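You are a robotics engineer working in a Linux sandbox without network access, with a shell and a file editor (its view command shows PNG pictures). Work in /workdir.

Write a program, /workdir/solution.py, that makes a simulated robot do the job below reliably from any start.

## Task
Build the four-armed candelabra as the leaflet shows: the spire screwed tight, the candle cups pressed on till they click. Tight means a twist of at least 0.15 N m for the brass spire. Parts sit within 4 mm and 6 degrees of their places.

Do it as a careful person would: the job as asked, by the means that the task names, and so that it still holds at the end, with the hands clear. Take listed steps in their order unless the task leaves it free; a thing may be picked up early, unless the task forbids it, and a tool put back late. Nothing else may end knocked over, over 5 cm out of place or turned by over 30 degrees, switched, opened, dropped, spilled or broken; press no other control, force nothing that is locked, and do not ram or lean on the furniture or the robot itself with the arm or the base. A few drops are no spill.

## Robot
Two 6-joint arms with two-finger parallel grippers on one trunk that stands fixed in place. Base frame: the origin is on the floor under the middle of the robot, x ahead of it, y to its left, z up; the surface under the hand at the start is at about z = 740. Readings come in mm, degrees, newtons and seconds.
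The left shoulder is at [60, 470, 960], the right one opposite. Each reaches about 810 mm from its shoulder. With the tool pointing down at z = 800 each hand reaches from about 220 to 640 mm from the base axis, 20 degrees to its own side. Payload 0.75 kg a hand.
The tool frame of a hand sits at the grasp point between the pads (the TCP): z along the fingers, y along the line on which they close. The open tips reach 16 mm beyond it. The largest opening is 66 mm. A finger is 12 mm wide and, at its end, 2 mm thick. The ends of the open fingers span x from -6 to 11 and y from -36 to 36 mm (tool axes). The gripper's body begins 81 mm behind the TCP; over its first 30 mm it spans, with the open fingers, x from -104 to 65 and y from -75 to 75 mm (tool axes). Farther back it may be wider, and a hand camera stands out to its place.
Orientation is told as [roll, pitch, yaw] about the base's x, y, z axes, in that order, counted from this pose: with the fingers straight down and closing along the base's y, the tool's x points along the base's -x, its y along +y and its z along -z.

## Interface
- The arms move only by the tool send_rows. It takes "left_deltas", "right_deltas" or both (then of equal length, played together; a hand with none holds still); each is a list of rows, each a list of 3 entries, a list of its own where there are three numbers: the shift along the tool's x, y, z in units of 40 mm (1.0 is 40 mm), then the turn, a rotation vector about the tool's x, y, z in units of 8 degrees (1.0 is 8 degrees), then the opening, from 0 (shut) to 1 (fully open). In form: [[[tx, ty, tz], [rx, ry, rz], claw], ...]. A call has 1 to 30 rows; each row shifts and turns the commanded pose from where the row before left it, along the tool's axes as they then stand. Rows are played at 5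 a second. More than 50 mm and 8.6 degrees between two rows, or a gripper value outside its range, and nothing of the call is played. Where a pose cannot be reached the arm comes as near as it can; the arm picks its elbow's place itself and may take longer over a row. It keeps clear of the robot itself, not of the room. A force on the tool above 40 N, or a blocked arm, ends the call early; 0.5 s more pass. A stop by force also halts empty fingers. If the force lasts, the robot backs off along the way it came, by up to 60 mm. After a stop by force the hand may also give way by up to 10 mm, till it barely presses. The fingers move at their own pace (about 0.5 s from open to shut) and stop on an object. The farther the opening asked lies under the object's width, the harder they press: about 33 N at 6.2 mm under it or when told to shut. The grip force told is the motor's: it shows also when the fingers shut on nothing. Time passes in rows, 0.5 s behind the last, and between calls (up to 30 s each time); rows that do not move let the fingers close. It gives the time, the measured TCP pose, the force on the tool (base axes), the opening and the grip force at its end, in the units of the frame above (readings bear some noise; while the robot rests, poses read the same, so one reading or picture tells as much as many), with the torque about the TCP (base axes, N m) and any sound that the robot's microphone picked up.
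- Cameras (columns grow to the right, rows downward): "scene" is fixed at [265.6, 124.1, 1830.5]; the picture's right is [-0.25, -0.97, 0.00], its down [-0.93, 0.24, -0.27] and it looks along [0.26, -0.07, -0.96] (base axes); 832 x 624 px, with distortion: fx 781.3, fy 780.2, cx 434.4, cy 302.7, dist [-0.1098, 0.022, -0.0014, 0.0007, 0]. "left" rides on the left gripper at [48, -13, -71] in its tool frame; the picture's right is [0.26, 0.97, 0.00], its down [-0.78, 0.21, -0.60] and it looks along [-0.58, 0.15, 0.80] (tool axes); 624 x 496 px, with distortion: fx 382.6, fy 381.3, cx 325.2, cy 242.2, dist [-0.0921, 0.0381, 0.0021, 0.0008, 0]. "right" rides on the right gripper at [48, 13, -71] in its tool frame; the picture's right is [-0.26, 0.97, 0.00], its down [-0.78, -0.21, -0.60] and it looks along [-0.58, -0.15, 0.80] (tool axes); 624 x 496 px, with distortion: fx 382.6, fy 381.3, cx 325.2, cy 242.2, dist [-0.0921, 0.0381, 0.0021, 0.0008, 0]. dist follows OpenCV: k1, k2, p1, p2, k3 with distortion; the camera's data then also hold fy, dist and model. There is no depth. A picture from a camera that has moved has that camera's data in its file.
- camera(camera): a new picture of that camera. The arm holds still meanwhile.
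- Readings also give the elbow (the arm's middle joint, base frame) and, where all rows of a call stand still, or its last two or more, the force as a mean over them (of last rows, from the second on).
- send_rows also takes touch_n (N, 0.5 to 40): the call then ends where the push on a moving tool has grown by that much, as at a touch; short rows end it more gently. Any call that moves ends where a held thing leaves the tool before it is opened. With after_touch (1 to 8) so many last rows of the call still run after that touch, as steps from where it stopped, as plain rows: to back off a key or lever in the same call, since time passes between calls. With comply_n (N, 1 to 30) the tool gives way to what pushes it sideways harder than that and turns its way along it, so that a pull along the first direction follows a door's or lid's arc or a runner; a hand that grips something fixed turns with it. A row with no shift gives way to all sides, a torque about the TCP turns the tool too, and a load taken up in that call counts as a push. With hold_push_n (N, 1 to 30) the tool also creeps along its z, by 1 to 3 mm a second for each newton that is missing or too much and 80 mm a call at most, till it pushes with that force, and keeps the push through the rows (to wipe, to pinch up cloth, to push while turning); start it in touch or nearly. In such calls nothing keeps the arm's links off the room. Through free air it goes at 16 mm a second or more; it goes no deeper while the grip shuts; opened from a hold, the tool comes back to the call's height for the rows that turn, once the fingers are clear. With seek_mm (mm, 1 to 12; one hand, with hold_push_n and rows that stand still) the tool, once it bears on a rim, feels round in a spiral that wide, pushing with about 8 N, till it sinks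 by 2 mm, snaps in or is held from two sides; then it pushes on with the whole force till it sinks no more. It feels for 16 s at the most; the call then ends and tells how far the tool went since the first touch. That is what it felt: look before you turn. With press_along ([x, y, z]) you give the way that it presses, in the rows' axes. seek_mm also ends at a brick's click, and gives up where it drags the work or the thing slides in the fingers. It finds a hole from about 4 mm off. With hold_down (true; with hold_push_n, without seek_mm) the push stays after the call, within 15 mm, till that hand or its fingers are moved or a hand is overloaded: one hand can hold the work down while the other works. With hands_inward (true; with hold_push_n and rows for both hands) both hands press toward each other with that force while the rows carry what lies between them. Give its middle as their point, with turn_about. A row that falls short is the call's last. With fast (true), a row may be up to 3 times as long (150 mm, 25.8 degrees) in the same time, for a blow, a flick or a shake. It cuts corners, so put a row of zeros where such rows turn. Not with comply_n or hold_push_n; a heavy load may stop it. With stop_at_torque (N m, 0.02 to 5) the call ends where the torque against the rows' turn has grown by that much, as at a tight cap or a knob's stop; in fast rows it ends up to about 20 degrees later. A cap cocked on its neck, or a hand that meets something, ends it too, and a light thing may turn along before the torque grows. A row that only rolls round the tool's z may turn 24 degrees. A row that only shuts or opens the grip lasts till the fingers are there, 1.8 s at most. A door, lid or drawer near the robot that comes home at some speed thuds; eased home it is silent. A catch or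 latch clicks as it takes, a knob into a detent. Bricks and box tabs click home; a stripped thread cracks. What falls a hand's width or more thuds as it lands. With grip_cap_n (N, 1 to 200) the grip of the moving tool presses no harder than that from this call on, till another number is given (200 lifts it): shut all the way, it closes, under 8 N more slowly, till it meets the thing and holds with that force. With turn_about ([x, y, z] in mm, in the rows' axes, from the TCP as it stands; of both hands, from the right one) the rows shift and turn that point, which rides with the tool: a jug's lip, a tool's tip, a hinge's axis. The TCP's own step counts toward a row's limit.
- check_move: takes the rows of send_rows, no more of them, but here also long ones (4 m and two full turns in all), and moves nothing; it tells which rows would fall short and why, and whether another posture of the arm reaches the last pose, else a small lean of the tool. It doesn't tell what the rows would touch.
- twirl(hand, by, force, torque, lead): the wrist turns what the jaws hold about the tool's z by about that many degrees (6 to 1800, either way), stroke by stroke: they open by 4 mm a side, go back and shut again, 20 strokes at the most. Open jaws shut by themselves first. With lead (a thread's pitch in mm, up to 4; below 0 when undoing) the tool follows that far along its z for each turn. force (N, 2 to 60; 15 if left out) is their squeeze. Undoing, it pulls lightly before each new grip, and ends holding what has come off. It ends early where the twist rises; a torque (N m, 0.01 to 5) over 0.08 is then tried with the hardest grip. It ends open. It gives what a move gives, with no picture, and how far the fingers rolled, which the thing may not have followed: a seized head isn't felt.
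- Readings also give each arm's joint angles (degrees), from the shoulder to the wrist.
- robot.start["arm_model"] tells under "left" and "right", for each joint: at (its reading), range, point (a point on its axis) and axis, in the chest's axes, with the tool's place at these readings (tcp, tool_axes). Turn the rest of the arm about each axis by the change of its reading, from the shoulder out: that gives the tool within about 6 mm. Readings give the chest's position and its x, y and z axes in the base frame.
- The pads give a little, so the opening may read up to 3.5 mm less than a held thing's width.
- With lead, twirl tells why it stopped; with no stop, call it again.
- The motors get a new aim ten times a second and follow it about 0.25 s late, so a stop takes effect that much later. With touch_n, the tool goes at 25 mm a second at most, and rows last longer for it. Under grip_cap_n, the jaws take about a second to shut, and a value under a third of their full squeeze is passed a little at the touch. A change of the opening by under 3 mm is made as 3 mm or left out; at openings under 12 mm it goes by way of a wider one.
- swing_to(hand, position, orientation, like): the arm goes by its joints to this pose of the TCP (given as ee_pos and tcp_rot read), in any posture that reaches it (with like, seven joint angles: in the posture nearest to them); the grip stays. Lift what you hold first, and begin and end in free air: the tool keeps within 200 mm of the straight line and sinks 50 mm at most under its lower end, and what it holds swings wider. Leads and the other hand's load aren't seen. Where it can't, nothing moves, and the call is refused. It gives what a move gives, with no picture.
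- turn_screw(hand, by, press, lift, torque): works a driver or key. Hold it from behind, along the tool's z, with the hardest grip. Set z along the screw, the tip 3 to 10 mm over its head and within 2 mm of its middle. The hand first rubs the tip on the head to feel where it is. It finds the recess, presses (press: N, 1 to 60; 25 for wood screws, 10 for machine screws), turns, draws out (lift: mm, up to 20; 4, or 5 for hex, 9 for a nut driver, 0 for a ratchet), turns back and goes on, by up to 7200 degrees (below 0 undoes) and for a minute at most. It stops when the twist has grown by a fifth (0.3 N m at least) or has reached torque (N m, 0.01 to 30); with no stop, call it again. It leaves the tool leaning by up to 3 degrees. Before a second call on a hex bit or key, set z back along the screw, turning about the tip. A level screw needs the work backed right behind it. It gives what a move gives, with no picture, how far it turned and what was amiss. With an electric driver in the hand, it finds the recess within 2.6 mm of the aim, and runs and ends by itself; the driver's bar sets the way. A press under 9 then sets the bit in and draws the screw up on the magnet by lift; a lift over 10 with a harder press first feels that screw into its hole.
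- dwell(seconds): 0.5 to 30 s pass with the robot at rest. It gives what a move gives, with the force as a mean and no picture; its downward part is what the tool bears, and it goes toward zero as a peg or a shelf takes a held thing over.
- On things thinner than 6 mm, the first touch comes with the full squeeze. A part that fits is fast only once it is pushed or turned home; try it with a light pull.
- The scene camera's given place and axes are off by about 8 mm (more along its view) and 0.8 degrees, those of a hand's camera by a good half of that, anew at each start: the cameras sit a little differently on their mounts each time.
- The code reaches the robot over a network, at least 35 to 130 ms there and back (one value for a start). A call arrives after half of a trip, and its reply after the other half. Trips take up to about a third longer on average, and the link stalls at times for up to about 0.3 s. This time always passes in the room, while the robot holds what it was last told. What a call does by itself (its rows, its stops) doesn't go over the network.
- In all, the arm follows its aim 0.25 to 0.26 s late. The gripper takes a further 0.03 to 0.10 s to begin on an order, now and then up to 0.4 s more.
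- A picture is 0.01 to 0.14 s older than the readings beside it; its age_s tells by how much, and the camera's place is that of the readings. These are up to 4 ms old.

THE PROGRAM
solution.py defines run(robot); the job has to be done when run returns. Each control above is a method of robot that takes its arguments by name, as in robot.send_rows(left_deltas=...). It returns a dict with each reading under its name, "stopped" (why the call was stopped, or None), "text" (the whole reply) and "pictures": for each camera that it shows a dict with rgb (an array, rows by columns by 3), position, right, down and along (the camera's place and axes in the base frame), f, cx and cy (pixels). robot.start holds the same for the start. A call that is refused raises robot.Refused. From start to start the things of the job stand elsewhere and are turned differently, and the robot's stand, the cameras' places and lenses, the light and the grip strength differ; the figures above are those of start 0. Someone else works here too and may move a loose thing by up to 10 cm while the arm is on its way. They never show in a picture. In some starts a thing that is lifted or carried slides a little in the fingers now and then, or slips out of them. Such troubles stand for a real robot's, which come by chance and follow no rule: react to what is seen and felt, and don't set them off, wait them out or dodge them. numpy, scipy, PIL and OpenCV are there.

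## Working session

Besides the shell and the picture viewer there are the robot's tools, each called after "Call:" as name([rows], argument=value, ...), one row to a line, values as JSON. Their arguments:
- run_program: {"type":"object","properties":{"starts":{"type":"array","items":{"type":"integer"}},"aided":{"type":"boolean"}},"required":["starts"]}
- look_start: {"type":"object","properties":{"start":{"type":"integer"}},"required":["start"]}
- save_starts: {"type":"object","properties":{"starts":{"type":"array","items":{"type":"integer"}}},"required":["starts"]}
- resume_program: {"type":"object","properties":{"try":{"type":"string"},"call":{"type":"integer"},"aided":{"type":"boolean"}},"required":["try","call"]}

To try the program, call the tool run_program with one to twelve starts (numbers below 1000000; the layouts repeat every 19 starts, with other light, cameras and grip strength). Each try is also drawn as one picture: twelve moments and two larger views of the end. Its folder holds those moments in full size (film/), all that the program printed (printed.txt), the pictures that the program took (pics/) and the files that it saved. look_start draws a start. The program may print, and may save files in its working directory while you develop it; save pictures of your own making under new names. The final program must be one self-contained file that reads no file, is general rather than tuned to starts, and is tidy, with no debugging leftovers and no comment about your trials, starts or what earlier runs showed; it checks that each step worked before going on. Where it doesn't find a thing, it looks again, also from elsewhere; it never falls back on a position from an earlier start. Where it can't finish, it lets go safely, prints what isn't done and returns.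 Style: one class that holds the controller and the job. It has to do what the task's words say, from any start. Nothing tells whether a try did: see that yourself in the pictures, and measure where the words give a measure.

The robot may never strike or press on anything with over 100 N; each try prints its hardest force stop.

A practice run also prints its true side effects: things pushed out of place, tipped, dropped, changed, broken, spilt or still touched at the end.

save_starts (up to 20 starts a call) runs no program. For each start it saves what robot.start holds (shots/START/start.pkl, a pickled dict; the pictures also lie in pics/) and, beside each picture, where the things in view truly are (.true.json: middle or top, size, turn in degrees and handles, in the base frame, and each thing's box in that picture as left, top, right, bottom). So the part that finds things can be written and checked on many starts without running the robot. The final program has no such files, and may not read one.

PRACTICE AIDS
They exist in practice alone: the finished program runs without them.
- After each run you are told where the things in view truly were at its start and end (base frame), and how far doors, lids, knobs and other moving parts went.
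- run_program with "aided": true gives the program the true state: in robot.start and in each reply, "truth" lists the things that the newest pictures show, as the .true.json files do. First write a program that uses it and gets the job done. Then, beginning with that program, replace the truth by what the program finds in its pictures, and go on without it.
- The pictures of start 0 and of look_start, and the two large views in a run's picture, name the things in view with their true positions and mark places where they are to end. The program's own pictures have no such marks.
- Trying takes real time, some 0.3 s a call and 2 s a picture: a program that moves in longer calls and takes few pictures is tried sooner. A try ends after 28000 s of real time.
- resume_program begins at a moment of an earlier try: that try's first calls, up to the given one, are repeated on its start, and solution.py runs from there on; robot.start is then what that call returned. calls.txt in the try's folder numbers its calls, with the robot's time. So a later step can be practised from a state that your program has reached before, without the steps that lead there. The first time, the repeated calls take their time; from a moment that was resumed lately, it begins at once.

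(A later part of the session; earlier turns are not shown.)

```bash
cd /workdir && ls -la . src dev && wc -l src/*.py && cat src/a_kin.py src/b_cam.py
```

```text
.:
total 120
drwxr-xr-x 11 agent agent  4096 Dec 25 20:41 .
drwxr-xr-x 22 root  root   4096 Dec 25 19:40 ..
drwxr-xr-x  2 agent agent  4096 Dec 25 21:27 __pycache__
drwxr-xr-x  3 agent agent  4096 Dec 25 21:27 dev
drwxr-xr-x  2 agent agent  4096 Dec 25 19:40 pics
drwxr-xr-x 31 agent agent  4096 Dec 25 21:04 runs
drwxr-xr-x 21 agent agent  4096 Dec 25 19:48 shots
-rw-r--r--  1 agent agent 75617 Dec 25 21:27 solution.py
drwxr-xr-x  2 agent agent  4096 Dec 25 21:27 src
drwxr-xr-x  3 agent agent  4096 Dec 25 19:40 start0
drwxr-xr-x  2 agent agent  4096 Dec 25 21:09 surv
drwxr-xr-x  2 agent agent  4096 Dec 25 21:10 view

dev:
total 240
drwxr-xr-x  3 agent agent  4096 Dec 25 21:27 .
drwxr-xr-x 11 agent agent  4096 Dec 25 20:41 ..
drwxr-xr-x  2 agent agent  4096 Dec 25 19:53 __pycache__
-rw-r--r--  1 agent agent   448 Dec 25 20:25 an1.py
-rw-r--r--  1 agent agent  4647 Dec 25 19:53 base.py
-rw-r--r--  1 agent agent   782 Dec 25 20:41 calall.py
-rw-r--r--  1 agent agent  1370 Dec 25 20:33 carve.py
-rw-r--r--  1 agent agent   869 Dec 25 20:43 col.py
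-rw-r--r--  1 agent agent   296 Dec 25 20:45 col2.py
-rw-r--r--  1 agent agent 73900 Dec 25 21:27 core.py
-rw-r--r--  1 agent agent  5120 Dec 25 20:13 design.py
-rw-r--r--  1 agent agent  1448 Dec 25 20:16 exp1.py
-rw-r--r--  1 agent agent  1680 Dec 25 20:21 exp2.py
-rw-r--r--  1 agent agent  1273 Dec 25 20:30 exp3.py
-rw-r--r--  1 agent agent   274 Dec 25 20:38 exp4.py
-rw-r--r--  1 agent agent   812 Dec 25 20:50 f1.py
-rw-r--r--  1 agent agent  1369 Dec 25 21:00 f2.py
-rw-r--r--  1 agent agent   433 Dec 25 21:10 f3.py
-rw-r--r--  1 agent agent   820 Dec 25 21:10 f4.py
-rw-r--r--  1 agent agent   332 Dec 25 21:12 f5.py
-rw-r--r--  1 agent agent  2747 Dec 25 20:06 fitkin.py
-rw-r--r--  1 agent agent  1393 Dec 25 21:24 harness.py
-rw-r--r--  1 agent agent  2647 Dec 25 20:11 k2.py
-rw-r--r--  1 agent agent  1102 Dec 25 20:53 m1.py
-rwxr-xr-x  1 agent agent   276 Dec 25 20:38 mk.sh
-rw-r--r--  1 agent agent  1018 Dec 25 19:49 mont.py
-rw-r--r--  1 agent agent   731 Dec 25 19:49 mont2.py
-rw-r--r--  1 agent agent  1897 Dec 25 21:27 p1.py
-rw-r--r--  1 agent agent  3128 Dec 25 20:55 s1.py
-rw-r--r--  1 agent agent   501 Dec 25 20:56 s2.py
-rw-r--r--  1 agent agent  4983 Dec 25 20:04 sfm.py
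-rw-r--r--  1 agent agent  1897 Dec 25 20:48 shapefit.py
-rw-r--r--  1 agent agent   843 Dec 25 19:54 sheet.py
-rw-r--r--  1 agent agent   288 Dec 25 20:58 show.py
-rw-r--r--  1 agent agent   524 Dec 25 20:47 t1.py
-rw-r--r--  1 agent agent   819 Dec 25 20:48 t2.py
-rw-r--r--  1 agent agent   878 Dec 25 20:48 t3.py
-rw-r--r--  1 agent agent  1152 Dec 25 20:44 top.py
-rw-r--r--  1 agent agent  4008 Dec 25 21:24 u.py

src:
total 96
drwxr-xr-x  2 agent agent  4096 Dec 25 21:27 .
drwxr-xr-x 11 agent agent  4096 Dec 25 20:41 ..
-rw-r--r--  1 agent agent  5968 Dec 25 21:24 a_kin.py
-rw-r--r--  1 agent agent  6253 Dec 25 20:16 b_cam.py
-rw-r--r--  1 agent agent  4469 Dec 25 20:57 c_shape.py
-rw-r--r--  1 agent agent  2737 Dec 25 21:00 c_sparts.py
-rw-r--r--  1 agent agent 12143 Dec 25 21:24 d_fit.py
-rw-r--r--  1 agent agent 12018 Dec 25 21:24 e_find.py
-rw-r--r--  1 agent agent  8287 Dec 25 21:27 f_room.py
-rw-r--r--  1 agent agent  9765 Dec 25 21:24 m_ctl.py
-rw-r--r--  1 agent agent 12260 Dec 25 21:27 n_plan.py
  164 src/a_kin.py
  110 src/b_cam.py
   90 src/c_shape.py
   38 src/c_sparts.py
  212 src/d_fit.py
  215 src/e_find.py
  157 src/f_room.py
  187 src/m_ctl.py
  192 src/n_plan.py
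 1365 total
"""Builds the four-armed candelabra with two soft arms and three cameras.

The robot first calibrates its joints and cameras from its own pictures. It then finds the
parts by fitting their outlines to the pictures, and assembles them in the leaflet's order.
Lengths are in mm, angles in radians; a pose is a 4 x 4 matrix in the base frame.
"""
from copy import copy
from functools import cache, partial
from types import SimpleNamespace

import cv2
import numpy as np
from scipy import ndimage, sparse
from scipy.interpolate import CubicSpline
from scipy.spatial import ConvexHull, cKDTree
from scipy.spatial.transform import Rotation

rad = np.radians
HANDS = ("left", "right")
SIDE = {"left": -1, "right": 1}
OTHER = {"left": "right", "right": "left"}
UP = np.array([0.0, 0.0, 1.0])
TABLE = 740.0
OPEN = 66.0

# ---------------------------------------------------------------- poses


def unit(v):
    v = np.asarray(v, float)
    return v / np.maximum(np.linalg.norm(v, axis=-1, keepdims=True), 1e-12)


def norm(v):
    return np.linalg.norm(v, axis=-1)


def turn(axis, angle):
    """Poses that turn about the x (0), y (1) or z (2) axis."""
    angle = np.asarray(angle, float)
    out = np.tile(np.eye(4), angle.shape + (1, 1))
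    i, j = (axis + 1) % 3, (axis + 2) % 3
    out[..., i, i] = out[..., j, j] = np.cos(angle)
    out[..., j, i] = np.sin(angle)
    out[..., i, j] = -np.sin(angle)
    return out


def shift(x, y, z):
    x, y, z = np.broadcast_arrays(x, y, z)
    out = np.tile(np.eye(4), x.shape + (1, 1))
    out[..., :3, 3] = np.stack([x, y, z], -1)
    return out


def pose_of(rotation, place):
    out = shift(*place)
    out[:3, :3] = rotation
    return out


def facing(z, x, place):
    """The pose with this z axis whose x axis is nearest to x."""
    z = unit(z)
    x = unit(x - z * np.dot(x, z))
    return pose_of(np.column_stack([x, np.cross(z, x), z]), place)


def invert(pose):
    out = np.array(pose, float)
    out[..., :3, :3] = np.swapaxes(pose[..., :3, :3], -1, -2)
    out[..., :3, 3] = -np.einsum("...ji,...j->...i", pose[..., :3, :3], pose[..., :3, 3])
    return out


def carry(pose, points):
    return points @ np.swapaxes(pose[..., :3, :3], -1, -2) + pose[..., None, :3, 3]


def nudged(pose, step):
    """The pose shifted by step[:3] and turned about its origin by step[3:], in base axes."""
    return pose_of(Rotation.from_rotvec(step[3:]).as_matrix() @ pose[:3, :3], pose[:3, 3] + step[:3])


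def step_between(start, end):
    spin = Rotation.from_matrix(end[:3, :3] @ start[:3, :3].T).as_rotvec()
    return np.r_[end[:3, 3] - start[:3, 3], spin]


def angle_between(a, b):
    return np.arccos(np.clip(np.sum(unit(a) * unit(b), -1), -1, 1))


# ---------------------------------------------------------------- the arms

UPPER_ARM, ELBOW_CRANK, FOREARM, HAND_LENGTH = 305.9, rad(11.23), 300.0, 199.75
JOINT_MIN = rad([-170, -100, 16, -171, 8, -171])
JOINT_MAX = rad([170, 69.5, 174, 171, 122, 171])
FINGERS_DOWN = np.diag([-1.0, 1.0, -1.0])


def shoulder(hand):
    return np.array([60.0, -470.0 * SIDE[hand], 960.0])


def links(hand, q):
    """Poses of the elbow, the wrist and the tool for joint angles q (..., 6)."""
    q, s = np.asarray(q, float), SIDE[hand]
    crank = shift(UPPER_ARM * np.sin(ELBOW_CRANK), 0, UPPER_ARM * np.cos(ELBOW_CRANK))
    elbow = shift(*shoulder(hand)) @ turn(2, s * q[..., 0]) @ turn(1, q[..., 1]) @ crank
    elbow = elbow @ turn(1, q[..., 2] - np.pi / 2)
    wrist = elbow @ shift(FOREARM, 0, 0) @ turn(0, s * q[..., 3])
    tool = wrist @ turn(1, q[..., 4]) @ turn(0, s * q[..., 5]) @ shift(HAND_LENGTH, 0, 0)
    return elbow, wrist, tool @ turn(1, np.pi / 2)


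def forward(hand, q):
    return links(hand, q)[2]


def inverse(hand, tool):
    """Joint angles for tool poses, with the wrist bent forward; NaN beyond the arm's length."""
    s = SIDE[hand]
    w = tool[..., :3, 3] - HAND_LENGTH * tool[..., :3, 2] - shoulder(hand)
    bearing, r, d = np.arctan2(w[..., 1], w[..., 0]), norm(w[..., :2]), norm(w)
    with np.errstate(invalid="ignore"):
        at_shoulder = np.arccos((UPPER_ARM**2 + d**2 - FOREARM**2) / (2 * UPPER_ARM * d))
        at_elbow = np.arccos((UPPER_ARM**2 + FOREARM**2 - d**2) / (2 * UPPER_ARM * FOREARM))
    q2 = np.arctan2(r, w[..., 2]) - at_shoulder - ELBOW_CRANK
    q3 = np.pi - at_elbow + ELBOW_CRANK
    m = turn(1, np.pi / 2 - q2 - q3) @ turn(2, -bearing) @ tool @ turn(1, -np.pi / 2)
    q4, q6 = np.arctan2(m[..., 1, 0], -m[..., 2, 0]), np.arctan2(m[..., 0, 1], m[..., 0, 2])
    q5 = np.arccos(np.clip(m[..., 0, 0], -1, 1))
    return np.stack([s * bearing, q2, q3, s * q4, q5, s * q6], -1)


def jacobian(hand, q):
    """How the tool's place and turn follow each joint (6 x 6)."""
    tool, moved = forward(hand, q), forward(hand, q + 1e-5 * np.eye(6))
    return np.column_stack([step_between(tool, m) for m in moved]) / 1e-5


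def gravity_torque(hand, q):
    """Rough torque of the arm's own weight on each joint, in N m."""
    def energy(angles):
        elbow, wrist, tool = links(hand, angles)
        gripper = tool[..., 2, 3] - 110 * tool[..., 2, 2] - 8 * tool[..., 2, 0]
        return 9.81e-3 * (0.83 * elbow[..., 2, 3] + 0.48 * wrist[..., 2, 3] + 0.7 * gripper)
    q = np.asarray(q, float)[..., None, :]
    return (energy(q) - energy(q + 1e-4 * np.eye(6))) / 1e-4


def read_pose(reply, hand):
    spin = Rotation.from_euler("xyz", reply[hand + "_tcp_rot"], degrees=True).as_matrix()
    return pose_of(spin @ FINGERS_DOWN, reply[hand + "_ee_pos"])


def read_joints(reply, hand):
    """Motor angles, refined beyond their rounding by the finer reading of the tool's place."""
    q = rad(np.delete(reply[hand + "_joint angles"], 2))
    weight = 1 / np.r_[[0.07] * 3, rad([0.04] * 9)]
    lever = np.vstack([jacobian(hand, q), np.eye(6)])
    miss = np.r_[step_between(forward(hand, q), read_pose(reply, hand)), np.zeros(6)]
    return q + np.linalg.lstsq(lever * weight[:, None], miss * weight, rcond=None)[0]


# ---------------------------------------------------------------- cameras and calibration


def project(view, points):
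    """Pixels and depths of points in the base frame."""
    local = (points - view.pose[:3, 3]) @ view.pose[:3, :3]
    depth = local[..., 2]
    x, y = (np.clip(local[..., i] / np.maximum(depth, 1.0), -1.5, 1.5) for i in (0, 1))
    k1, k2, p1, p2, k3 = view.dist
    r2 = x * x + y * y
    gain = 1 + r2 * (k1 + r2 * (k2 + r2 * k3))
    u = x * gain + 2 * p1 * x * y + p2 * (r2 + 2 * x * x)
    v = y * gain + 2 * p2 * x * y + p1 * (r2 + 2 * y * y)
    return np.stack([u * view.lens[0, 0] + view.lens[0, 2], v * view.lens[1, 1] + view.lens[1, 2]], -1), depth


def undistort(view, pixels):
    pixels = np.asarray(pixels, float).reshape(-1, 1, 2)
    return cv2.undistortPointsIter(pixels, view.lens, view.dist, None, None, (3, 30, 1e-9))[:, 0]


def told_camera_pose(picture):
    return facing(np.array(picture["along"]), np.array(picture["right"]), picture["position"])


def keypoints(view):
    grey = cv2.cvtColor(view.rgb, cv2.COLOR_RGB2GRAY)
    marks, codes = cv2.SIFT_create(1500, contrastThreshold=0.012).detectAndCompute(grey, None)
    pixels = np.array([m.pt for m in marks]) - 0.25
    return pixels, undistort(view, pixels), np.sqrt(codes / codes.sum(1, keepdims=True))


def feature_tracks(views):
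    """Marks seen in several views: view index, track index and ideal image point of each sighting."""
    marks = [keypoints(v) for v in views]
    first = np.cumsum([0] + [len(m[0]) for m in marks])
    pairs = []
    for i, (pixels_a, rays_a, codes_a) in enumerate(marks):
        for j, (pixels_b, rays_b, codes_b) in enumerate(marks[:i]):
            likeness = codes_a @ codes_b.T
            a, b = np.arange(len(codes_a)), likeness.argmax(1)
            mutual, best = likeness.argmax(0)[b] == a, likeness[a, b]
            likeness[a, b] = 0
            keep = mutual & (1 - best < 0.6 * (1 - likeness.max(1))) & (norm(pixels_a - pixels_b[b]) > 3)
            a, b = a[keep], b[keep]
            if len(a) < 16:
                continue
            _, fits = cv2.findEssentialMat(rays_a[a], rays_b[b], np.eye(3), cv2.RANSAC, 0.999, 0.002)
            if fits is not None and fits.sum() >= 14:
                pairs.append(np.c_[a + first[i], b + first[j]][fits[:, 0] > 0])
    pairs = np.concatenate(pairs)
    graph = sparse.coo_matrix((np.ones(len(pairs)), pairs.T), (first[-1],) * 2)
    track = sparse.csgraph.connected_components(graph, directed=False)[1]
    view = np.repeat(np.arange(len(views)), np.diff(first))
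    sightings = np.bincount(track)
    distinct = np.bincount(np.unique(np.c_[track, view], axis=0)[:, 0])
    keep = ((sightings >= 2) & (sightings == distinct))[track]
    rays = np.concatenate([m[1] for m in marks])
    return view[keep], np.unique(track[keep], return_inverse=True)[1], rays[keep]


def adjust_bundle(views, cameras_at, spread):
    """Finds the errors (of this prior spread) under which cameras_at(errors) makes the views agree.

    Returns the errors, their covariance, the marks' places and each view's count of sightings."""
    view, track, rays = feature_tracks(views)
    count, size, focal = len(views), len(spread), np.array([v.lens[0, 0] for v in views])[view]
    errors, jitter = np.zeros(size), np.zeros((count, 6))
    prior = 1 / np.r_[spread, np.tile(np.r_[[0.25] * 3, rad([0.05] * 3)], count)] ** 2
    poses = cameras_at(errors)
    sight = unit(np.einsum("nij,nj->ni", poses[view, :3, :3], np.c_[rays, np.ones(len(rays))]))
    across = np.eye(3) - sight[:, :, None] * sight[:, None]
    normal, pull = np.tile(1e-3 * np.eye(3), (track.max() + 1, 1, 1)), np.tile([0.65, 0, 0.78], (track.max() + 1, 1))
    np.add.at(normal, track, across)
    np.add.at(pull, track, np.einsum("nij,nj->ni", across, poses[view, :3, 3]))
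    places = np.linalg.solve(normal, pull[..., None])[..., 0]
    rows = np.arange(len(view) + 1)
    for sweep in range(36):
        bare = cameras_at(errors)
        if sweep % 6 == 0:
            lever = np.column_stack([np.ravel([step_between(a, b) for a, b in zip(bare, cameras_at(errors + e))])
                                     for e in 1e-5 * np.eye(size)]) / 1e-5
            lever = np.hstack([lever, np.eye(6 * count)])
        poses = np.array([nudged(p, j) for p, j in zip(bare, jitter)])[view]
        offset = places[track] - poses[:, :3, 3]
        local = np.einsum("nji,nj->ni", poses[:, :3, :3], offset)
        depth = np.maximum(local[:, 2:], 30)
        miss = (local[:, :2] / depth - rays) * focal[:, None]
        weight = 1 / (0.35 * np.sqrt(1 + (norm(miss) / max(0.5, 30 * 0.8**sweep)) ** 2))
        slope = np.concatenate([np.tile(np.eye(2), (len(view), 1, 1)), -(local[:, :2] / depth)[..., None]], 2)
        by_place = slope @ np.swapaxes(poses[:, :3, :3], 1, 2) * (focal * weight / depth[:, 0])[:, None, None]
        by_camera = np.concatenate([-by_place, np.cross(by_place, offset[:, None])], 2)
        miss_weighted = (miss * weight[:, None]).ravel()
        cam = sparse.bsr_matrix((by_camera, view, rows), (2 * len(view), 6 * count)).tocsr()
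        mark = sparse.bsr_matrix((by_place, track, rows), (2 * len(view), places.size)).tocsr()
        normal = np.tile(2e-4 * np.eye(3), (len(places), 1, 1))
        np.add.at(normal, track, np.swapaxes(by_place, 1, 2) @ by_place)
        loose = sparse.bsr_matrix((np.linalg.inv(normal), np.arange(len(places)), np.arange(len(places) + 1)))
        tie, mark_pull = cam.T @ mark, mark.T @ miss_weighted
        stiffness = lever.T @ (cam.T @ cam - tie @ loose @ tie.T).toarray() @ lever + np.diag(prior)
        pull = lever.T @ (cam.T @ miss_weighted - tie @ (loose @ mark_pull)) + prior * np.r_[errors, jitter.ravel()]
        step = -np.linalg.solve(stiffness, pull)
        errors, jitter = errors + step[:size], jitter + step[size:].reshape(-1, 6)
        places = places - (loose @ (mark_pull + tie.T @ (lever @ step))).reshape(-1, 3)
    good = norm(miss) < 1
    sure = np.bincount(track[good], minlength=len(places)) >= 3
    return SimpleNamespace(errors=errors, covariance=np.linalg.inv(stiffness)[:size, :size], marks=places[sure],
                           sightings=np.bincount(view[good], minlength=count), jitter=jitter)
```

```bash
cd /workdir && cat src/c_shape.py src/c_sparts.py src/d_fit.py
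```

```text
# ---------------------------------------------------------------- shapes of the parts

GRAIN = 0.9


def lattice(*axes):
    return np.stack(np.meshgrid(*axes, indexing="ij"), -1).reshape(-1, len(axes))


def skin(rings, square=False, grain=GRAIN):
    """Surface points and normals of rings: centre (3), axis (3), radius, radial and axial normal."""
    count = 4 * (1.7 * rings[:, 6] / grain + 1).astype(int)
    angle = np.concatenate([2 * np.pi * (np.arange(n) + 0.5) / n for n in count])[:, None]
    rings = np.repeat(rings, count, 0)
    spoke = out = np.cos(angle) * np.cross([0, 1, 0], rings[:, 3:6]) + np.sin(angle) * [0, 1, 0]
    if square:
        spoke = spoke / np.abs(spoke).max(1, keepdims=True)
        out = np.trunc(spoke)
    return rings[:, :3] + rings[:, 6:7] * spoke, rings[:, 7:8] * out + rings[:, 8:9] * rings[:, 3:6]


def turned(profile, at=(0, 0, 0), square=False):
    """A round or square solid from its outline (radius, height, radius, ...), from the bottom up."""
    def rings_of(places, normals):
        return np.c_[np.outer(places[:, 1], UP) + at, np.tile(UP, (len(places), 1)), places[:, 0], normals]

    profile = np.reshape(profile, (-1, 2)).astype(float)
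    sides = np.diff(profile, axis=0)
    outward = unit(sides) @ [[0, -1], [1, 0]]
    count = (norm(sides) / GRAIN).astype(int) + 1
    places = np.concatenate([np.linspace(a, a + d, 2 * n + 1)[1::2] for a, d, n in zip(profile, sides, count)])
    rings = rings_of(places, np.repeat(outward, count, 0))
    convex = np.sum(sides[1:] * outward[:-1], 1) < 0
    corners, before = skin(rings_of(profile[1:-1], outward[:-1])[convex], square)
    creases = [np.c_[corners, before, skin(rings_of(profile[1:-1], outward[1:])[convex], square)[1]]]
    walls = rings[rings[:, 7] > 0.2]
    for x, y in [(1, 1), (1, -1), (-1, 1), (-1, -1)] * square:
        faces = [np.outer(walls[:, 7], way) + np.outer(walls[:, 8], UP) for way in ([x, 0, 0], [0, y, 0])]
        creases.append(np.hstack([walls[:, :3] + np.outer(walls[:, 6], [x, y, 0])] + faces))
    return SimpleNamespace(skin=np.hstack(skin(rings, square)), creases=np.vstack(creases),
                           rings=walls[:0] if square else walls)


def tube(path, radius):
    """A bent rod through these (x, z) points."""
    path = np.insert(np.reshape(path, (-1, 2)), 1, 0, axis=1).astype(float)
    along = np.r_[0, np.cumsum(norm(np.diff(path, axis=0)))]
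    curve, marks = CubicSpline(along, path), np.arange(0, along[-1], GRAIN)
    rings = np.c_[curve(marks), unit(curve(marks, 1)), np.tile([radius, 1, 0], (len(marks), 1))]
    return SimpleNamespace(skin=np.hstack(skin(rings)), creases=np.zeros((0, 9)), rings=rings)


def bar(low, high, grain=GRAIN):
    """A box between two corners."""
    points = lattice(*[np.linspace(a, b, int((b - a) / grain) + 2) for a, b in zip(low, high)])
    out = (points == high).astype(float) - (points == low)
    faces = np.abs(out).sum(1)
    edges = out[faces == 2]
    first = edges * (np.abs(edges).cumsum(1) == 1)
    return SimpleNamespace(skin=np.c_[points, unit(out)][faces > 0], rings=np.zeros((0, 9)),
                           creases=np.c_[points[faces == 2], first, edges - first])


def moved(piece, pose):
    def move(table):
        turned_columns = [table[:, i:i + 3] @ pose[:3, :3].T for i in range(3, min(table.shape[1], 9), 3)]
        return np.hstack([carry(pose, table[:, :3])] + turned_columns)
    return SimpleNamespace(skin=move(piece.skin), creases=move(piece.creases),
                           rings=np.c_[move(piece.rings[:, :6]), piece.rings[:, 6:]])


def thinned(points, spacing):
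    return points[np.sort(np.unique(np.floor(points[:, :3] / spacing) @ [1e8, 1e4, 1], return_index=True)[1])]


def solid(pieces, **traits):
    """Joins pieces. The core lies just under the skin and tells what the solid hides."""
    shape = SimpleNamespace(**{key: np.vstack([getattr(p, key) for p in pieces]) for key in ("skin", "creases", "rings")},
                            **traits)
    shape.core = thinned(shape.skin[:, :3] - 1.3 * shape.skin[:, 3:], 0.9).astype(np.float32)
    shape.cloud, shape.screen = thinned(shape.skin, 2.5), thinned(shape.core, 2.0)
    shape.inner = (shape.cloud[:, :3] - 2 * shape.cloud[:, 3:])[::len(shape.cloud) // 120 + 1]
    low, high = shape.cloud[:, :3].min(0), shape.cloud[:, :3].max(0)
    shape.middle = (low + high) / 2
    shape.reach = norm(shape.cloud[:, :3] - shape.middle).max()
    return shape


SOCKET, PIN = 29.0, 72.0
QUARTERS = turn(2, np.arange(4) * np.pi / 2)
TRAY_HALF, FELT, RIM = np.array([120.3, 360.3]), 12.0, 7.2
RACK = (-22.7, 152, FELT), (2, 349, 39.7)
PEGS = [(85, -140 - 60 * i, 3, 12) for i in range(4)] + [(95, 90, 3, 12), (90, 150, 4, 12), (75, 235, 4, 14), (80, 320, 4, 14)] \
    + [(x, y, 6, 15) for x in (-80, 5) for y in (-190, -280)]


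def make_tray():
    (x, y), pegs = TRAY_HALF, [turned([r, 0, r, h, 0, h], (x, y, FELT)) for x, y, r, h in PEGS]
    rims = [bar((x - RIM, -y, 0), (x, y, FELT), 2), bar((-x, y - RIM, 0), (x, y, FELT), 2)]
    return solid(rims + [moved(rim, QUARTERS[2]) for rim in rims] + pegs + [bar(*RACK, 2)])


def make_shapes():
    def hole(x, z, half):
        return turned([half + 1, z, half, z, half, z - 1], (x, 0, 0), square=True)

    socket = [turned([0, 0, 9.4, 0, 9.4, 26.7, 0, 26.7], (SOCKET, 0, 0)), hole(SOCKET, 26.7, 4.2), bar((12, -3, 6), (20.5, 3, 22.5))]
    return dict(
        foot=solid([turned([0, 0, 62.5, 0, 62.5, 6, 61.5, 8.5, 55, 11, 45, 18, 28, 25, 15.5, 29, 15.3, 33.5, 0, 33.5]),
                    turned([3.5, 33.5, 3.5, 163, 2.4, 170], square=True), turned([3, 168, 3, 185, 0, 185])], folds=4),
        stem=solid([turned([5, 1, 5, 0, 14, 0, 14.3, 3, 10.8, 5.8, 10.1, 9.7, 15.3, 15, 18, 21.3, 18.7, 27.7, 17, 34.8, 12.9, 45.8,
                            9.8, 55, 9.8, 59, 12.6, 63.5, 13.4, 66, 5, 66, 5, 65])], folds=0),
        hub=solid([turned([0, 0, 12.4, 0, 12.4, 40, 0, 40]), hole(0, 40, 3.7)]
                  + [moved(piece, quarter) for quarter in QUARTERS for piece in socket], folds=4),
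        knop=solid([turned([4.9, 1, 4.9, 0, 12, 0, 12, 3, 9.7, 5.5, 13.2, 12, 14.3, 17, 13.2, 22, 9.7, 28.5, 12, 31, 12, 34,
                            4.9, 34, 4.9, 33])], folds=0),
        spire=solid([turned([3.4, 1, 3.4, 0, 11.2, 0, 11.2, 14, 6.3, 19.7, 9.3, 26.3, 8.5, 29, 4.2, 36, 2.9, 46, 0.7, 58, 0, 58])],
                    folds=0),
        arm=solid([turned([0, -22, 3.1, -22, 4, -20.5, 4, 0], square=True),
                   turned([0, 0, 7, 0, 7, 3.5, 6.5, 5.5, 6.5, 20.4, 4.4, 25, 1.5, 27.7, 0, 27.7]),
                   tube([6, 14.8, 16, 18.1, 25, 14.1, 30.1, 6.6, 33.9, -2, 41.2, -11.6, 52, -15, 62.4, -11.2, 69.5, -3.7, 72, 4.7], 3.5),
                   turned([3.5, 4.7, 6.7, 9, 6.8, 20, 9.4, 24, 9.4, 24.6, 3.5, 24.6, 3.5, 42, 1.3, 45.4, 0, 45.4], (PIN, 0, 0))],
                  folds=1),
        pan=solid([turned([4.3, 1, 4.3, 0, 10, 0, 18, 3, 24.1, 8.5, 24.1, 9, 18, 5, 7.9, 3, 7.9, 10, 4.3, 10, 4.3, 9])], folds=0),
        cup=solid([turned([4.5, 1, 4.5, 0, 8.8, 0, 8.8, 3.6, 6.9, 7, 7.6, 12.2, 12.4, 16.5, 12.7, 33.3, 15.6, 37.3, 15.6, 38, 11.6, 38,
                           10.3, 33, 10, 19, 0, 19])], folds=0))


# ---------------------------------------------------------------- the robot's own shape


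def block(*slices):
    """A convex block through rectangles (z, x from, x to, y from, y to): its planes and its surface."""
    corners = np.array([[x, y, s[0]] for s in slices for x in s[1:3] for y in s[3:5]], float)
    hull = ConvexHull(corners)
    a, b = (w.ravel() for w in np.meshgrid(*[np.linspace(0, 1, 120)] * 2))
    surface = np.concatenate(np.c_[a, b, 1 - a - b][a + b <= 1] @ corners[hull.simplices])
    return SimpleNamespace(planes=np.unique(hull.equations.round(6), axis=0).astype(np.float32), corners=corners,
                           surface=np.vstack([corners, surface]))


FINGER_SLICES = np.array([[15.5, -1.5, 8, 0, 2.2], [-35, -22, 22, 3.5, 25], [-52, -29, 30, 5, 28], [-75, -23, 23, 5, 31]])
FINGERS = block(*FINGER_SLICES), block(*FINGER_SLICES * [1, 1, 1, -1, -1])
GRIPPER = (block([-73, -30, 30, -78, 78], [-105, -30, 30, -78, 78]),
           block([-84, -40, 30, -30, 30], [-228, -32, 32, -32, 32]),
           block([-95, -122, -40, -30, 30], [-143, -122, -40, -30, 30]),
           block([-68, 42, 60, -24, 24], [-82, 28, 67, -26, 26], [-96, 28, 60, -24, 24]))
FOREARM_BLOCK = block([-35, -FOREARM, 20, -36, 36], [45, -FOREARM, 20, -36, 36])
UPPER_BLOCK = block([-45, -UPPER_ARM, 35, -48, 48], [45, -UPPER_ARM, 35, -48, 48])


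def hand_blocks(tool, gap):
    return [(f, tool @ shift(0, side * gap / 2, 0)) for f, side in zip(FINGERS, (1, -1))] + [(b, tool) for b in GRIPPER]


def arm_blocks(hand, q, gap):
    """The blocks of one arm, each with its pose."""
    elbow, wrist, tool = links(hand, q)
    upper = elbow @ turn(1, ELBOW_CRANK - np.asarray(q)[..., 2])
    return hand_blocks(tool, gap) + [(FOREARM_BLOCK, wrist), (UPPER_BLOCK, upper)]


def behind_blocks(eye, points, blocks, margin):
    """Which points these blocks hide from the eye."""
    hidden = np.zeros(len(points), bool)
    for shape, pose in blocks:
        normals = shape.planes[:, :3] @ pose[:3, :3].T
        height = normals @ (eye - pose[:3, 3]) + shape.planes[:, 3] - margin
        slope = (points - eye) @ normals.T + 1e-9
        enter = np.where(slope < 0, -height / slope, 0).max(1)
        hidden |= (enter < np.where(slope > 0, -height / slope, 1).min(1)) & (enter > 0) & (enter < 1)
    return hidden


def behind_points(eye, points, cover, cell):
    """Which points a cloud that is dense on cells of this size hides from the eye."""
    way = points.mean(0) - eye
    frame = facing(way, np.array([0.31, 0.52, 0.79]), eye)[:3, :3].astype(np.float32)
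    a, b = (points - eye) @ frame, (cover - eye.astype(np.float32)) @ frame
    cells_a, cells_b = (np.floor(p[:, :2] * (norm(way) / cell / np.maximum(p[:, 2:], 20))).astype(int) for p in (a, b))
    low, size = cells_a.min(0) - 1, np.ptp(cells_a, axis=0) + 3
    nearest = np.full(size[0] * size[1], np.inf, np.float32)
    np.minimum.at(nearest, np.clip(cells_b - low, 0, size - 1) @ [size[1], 1], b[:, 2])
    return nearest[(cells_a - low) @ [size[1], 1]] < a[:, 2] - 1.5 * cell


def in_sight(view, points, cover=None, margin=1.0):
    """Which points lie in the picture, hidden neither by the robot nor by the covering cloud."""
    pixels, depth = project(view, points)
    seen = (depth > 30) & np.all((pixels > 4) & (pixels < np.array(view.rgb.shape[1::-1]) - 5), 1)
    if seen.any():
        seen[seen] = ~behind_blocks(view.pose[:3, 3], points[seen], view.blocks, margin)
    if seen.any() and cover is not None and len(cover):
        seen[seen] = ~behind_points(view.pose[:3, 3], points[seen], cover, 3.0)
    return seen


# ---------------------------------------------------------------- fitting outlines


def outline(shape, eye, budget):
    """Edge points seen from the eye (in the shape's frame), the way across each, and which are outer."""
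    centre, axis, (radius, radial, axial) = shape.rings[:, :3], shape.rings[:, 3:6], shape.rings[:, 6:].T
    height = np.sum((eye - centre) * axis, 1)
    toward = eye - centre - height[:, None] * axis
    cosine = (radial * radius - axial * height) / (radial * norm(toward) + 1e-9)
    sine, valid = np.sqrt(1 - np.clip(cosine, -1, 1) ** 2), np.abs(cosine) < 1
    points, across = [], []
    for side in (1, -1):
        spoke = cosine[:, None] * unit(toward) + side * sine[:, None] * np.cross(axis, unit(toward))
        points.append((centre + radius[:, None] * spoke)[valid])
        across.append((radial[:, None] * spoke + axial[:, None] * axis)[valid])
    place, first, second = shape.creases[:, :3], shape.creases[:, 3:6], shape.creases[:, 6:]
    front_a, front_b = (np.einsum("ij,ij->i", eye - place, n) > 0 for n in (first, second))
    outer = front_a ^ front_b
    keep = outer | (front_a & (np.einsum("ij,ij->i", first, second) < 0.5))
    way = unit(np.cross(np.cross(first[keep], second[keep]), eye - place[keep]))
    across.append(way * np.sign(np.sum(way * (first + second)[keep], 1, keepdims=True)))
    points, across = np.vstack(points + [place[keep]]), np.vstack(across)
    outer = np.r_[np.ones(2 * valid.sum(), bool), outer[keep]] & ((points[:, 2] < 30) | (shape.middle[2] < 80))
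    pick = np.flatnonzero(~behind_points(eye, points, shape.core, 1.1))
    pick = pick[::len(pick) // budget + 1]
    return points[pick], across[pick], outer[pick]


def sample(image, pixels):
    return cv2.remap(image, pixels.astype(np.float32), None, cv2.INTER_LINEAR, borderMode=cv2.BORDER_REPLICATE)


def find_edges(view, shape, pose, span, cover, budget):
    """Searches the picture across the shape's edges, up to span mm to each side."""
    eye = view.pose[:3, 3]
    points, across, outer = outline(shape, carry(invert(pose), eye[None])[0], budget)
    points, across = carry(pose, points), across @ pose[:3, :3].T
    seen = in_sight(view, points, cover)
    if seen.sum() < 6:
        return None
    points, across, outer = points[seen], across[seen], outer[seen]
    pixels, depth = project(view, points)
    step = project(view, points + 0.1 * across)[0] - pixels
    pixel = 0.1 / norm(step)
    count = int(np.clip(span / pixel.mean(), 2, 30)) + 2
    offsets = np.arange(-count, count + 1.0)
    lines = sample(colour_maps(view), pixels[:, None] + offsets[:, None] * unit(step)[:, None])
    change = lines[:, 2:] - lines[:, :-2]
    strength = norm(change[..., :3])
    left, top, right = strength[:, :-2], strength[:, 1:-1], strength[:, 2:]
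    place = offsets[2:-2] + np.clip(0.5 * (left - right) / (left + right - 2 * top - 1e-6), -0.5, 0.5)
    merit = (top >= left) * (top > right) * top**2 / (top**2 + (0.25 * lines[:, 2:-2, 0] + 2) ** 2)
    brass_inside = np.abs(lines[:, :-4, 3]) - np.abs(lines[:, 4:, 3])
    merit *= np.where(outer[:, None], np.clip(0.6 + brass_inside, 0.15, 1), 0.6)
    return SimpleNamespace(points=points, across=across, pixel=pixel, place=place * pixel[:, None], merit=merit)


def belief(shape, pose, spread, pivot=None):
    """A shape's likely pose, and how far it may be off (mm, radians) along and about the pivot's axes."""
    pivot = pose @ shift(*shape.middle) if pivot is None else pivot
    return SimpleNamespace(shape=shape, pose=pose, pivot=pivot, on_pivot=invert(pivot) @ pose, motion=np.eye(4),
                           spread=np.repeat(spread, 6 // len(spread)), support=0.0, count=0, views=[])


def fit(beliefs, views, spans, cover, slacks=None, budget=220):
    """Refines the poses till the shapes' edges lie on the pictures' edges.

    Each camera may be out of place by its slack. Each belief gets its support, the share of its
    edge points that found an edge, and its doubt, the covariance of its motion. Returns the first."""
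    views, first_view = [copy(v) for v in views], 6 * len(beliefs)
    prior = 1 / np.concatenate([b.spread for b in beliefs] + [np.repeat(slacks or [0.2] * len(views), 3)]) ** 2
    offsets, stiffness = np.zeros((len(views), 3)), np.diag(prior)
    for span in spans:
        found = []
        for i, b in enumerate(beliefs):
            screen = np.vstack([cover] + [carry(o.pose, o.shape.screen) for o in beliefs if o is not b]).astype(np.float32)
            for j, view in enumerate(views):
                edges = find_edges(view, b.shape, b.pose, span, screen, budget)
                if edges:
                    across, arm = edges.across @ b.pivot[:3, :3], carry(invert(b.pivot), edges.points) - b.motion[:3, 3]
                    edges.lever, edges.owner = np.zeros((len(arm), len(prior))), np.full(len(arm), i)
                    edges.lever[:, 6 * i:6 * i + 6] = np.c_[across, np.cross(arm, across)]
                    edges.lever[:, first_view + 3 * j:first_view + 3 * j + 3] = -edges.across
                    found.append(edges)
        if not found:
            break
        width = max(e.place.shape[1] for e in found)
        place, merit = (np.vstack([np.pad(getattr(e, key), ((0, 0), (0, width - e.place.shape[1]))) for e in found])
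                        for key in ("place", "merit"))
        pixel, lever, owner = (np.concatenate([getattr(e, key) for e in found]) for key in ("pixel", "lever", "owner"))
        strayed = np.concatenate([step_between(np.eye(4), b.motion) for b in beliefs] + [offsets.ravel()])
        rows, step, noise = np.arange(len(pixel)), np.zeros(len(prior)), np.hypot(0.6 * pixel, 0.2)
        for leeway in span * np.array([0.6, 0.4, 0.3, 0.2, 0.12, 0.06, 0]):
            miss = place - (lever @ step)[:, None]
            chance = merit / (1 + (miss / np.hypot(noise, leeway)[:, None]) ** 2 / 2) ** 2
            best = chance.argmax(1)
            weight = chance[rows, best] / (8 * noise**2)
            stiffness = lever.T @ (lever * weight[:, None]) + np.diag(prior)
            step = np.linalg.solve(stiffness, lever.T @ (weight * place[rows, best]) - prior * strayed)
        for i, b in enumerate(beliefs):
            b.motion, b.count = nudged(b.motion, step[6 * i:6 * i + 6]), np.sum(owner == i)
            b.pose, b.support = b.pivot @ b.motion @ b.on_pivot, chance[owner == i].max(1).sum() / max(b.count, 1)
        for view, offset, more in zip(views, offsets, step[first_view:].reshape(-1, 3)):
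            offset += more
            view.pose = shift(*more) @ view.pose
    for i, b in enumerate(beliefs):
        b.doubt, b.views = np.linalg.inv(stiffness)[6 * i:6 * i + 6, 6 * i:6 * i + 6], views
    return beliefs[0]


CONTRASTS = np.array([[0.2, 0.2, 0.2], [0, 2, -2], [2, -2, 0]])


def colour_ratios(rgb):
    """Logarithmic brightness, warmth (red over green) and yellowness (green over blue)."""
    red, green, blue = np.moveaxis(np.log(cv2.GaussianBlur(rgb.astype(np.float32), (0, 0), 0.7) + 6), 2, 0)
    return (red + green + blue) / 3, red - green, green - blue


def colour_cast(views):
    """A camera's cast, from how the wooden table looks to it."""
    _, warm, yellow = colour_ratios(np.vstack([v.rgb[::3, ::3] for v in views]))
    wood = (np.abs(warm - 0.22) < 0.1) & (np.abs(yellow - 0.2) < 0.1)
    return float(np.median(warm[wood])) - 0.21, float(np.median(yellow[wood])) - 0.2


def colour_maps(view):
    """Per pixel: three colour measures for edges, and how much it looks like brass (1) or copper (-1)."""
    if not view.maps:
        bright, warm, yellow = colour_ratios(view.rgb)
        warm, yellow = warm - view.cast[0], yellow - view.cast[1]
        border = np.interp(warm, [-0.5, -0.25, -0.08, -0.02, 0.03, 0.12, 0.2, 0.3, 0.45],
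                           [0.4, 0.35, 0.28, 0.12, 0.12, 0.28, 0.37, 0.44, 0.7])
        brass = np.clip(0.5 + (yellow - border) / 0.07, 0, 1) * np.clip((bright - 3.2) * 2, 0, 1)
        brass = np.maximum(brass, 0.5 * (view.rgb.min(2) > 235))
        copper = np.clip((warm - 0.2 - 0.35 * np.maximum(yellow, 0.2)) / 0.06, 0, 1) * np.clip((bright - 3.2) * 2, 0, 1)
        disc = cv2.getStructuringElement(cv2.MORPH_ELLIPSE, (11, 11))
        brass = np.where(bright > 4.9, cv2.morphologyEx(brass, cv2.MORPH_CLOSE, disc), brass)
        contrast = cv2.transform(cv2.GaussianBlur(view.rgb.astype(np.float32), (0, 0), 0.7), CONTRASTS)
        view.maps.append(np.dstack([contrast, brass - copper]).astype(np.float32))
    return view.maps[0]
```

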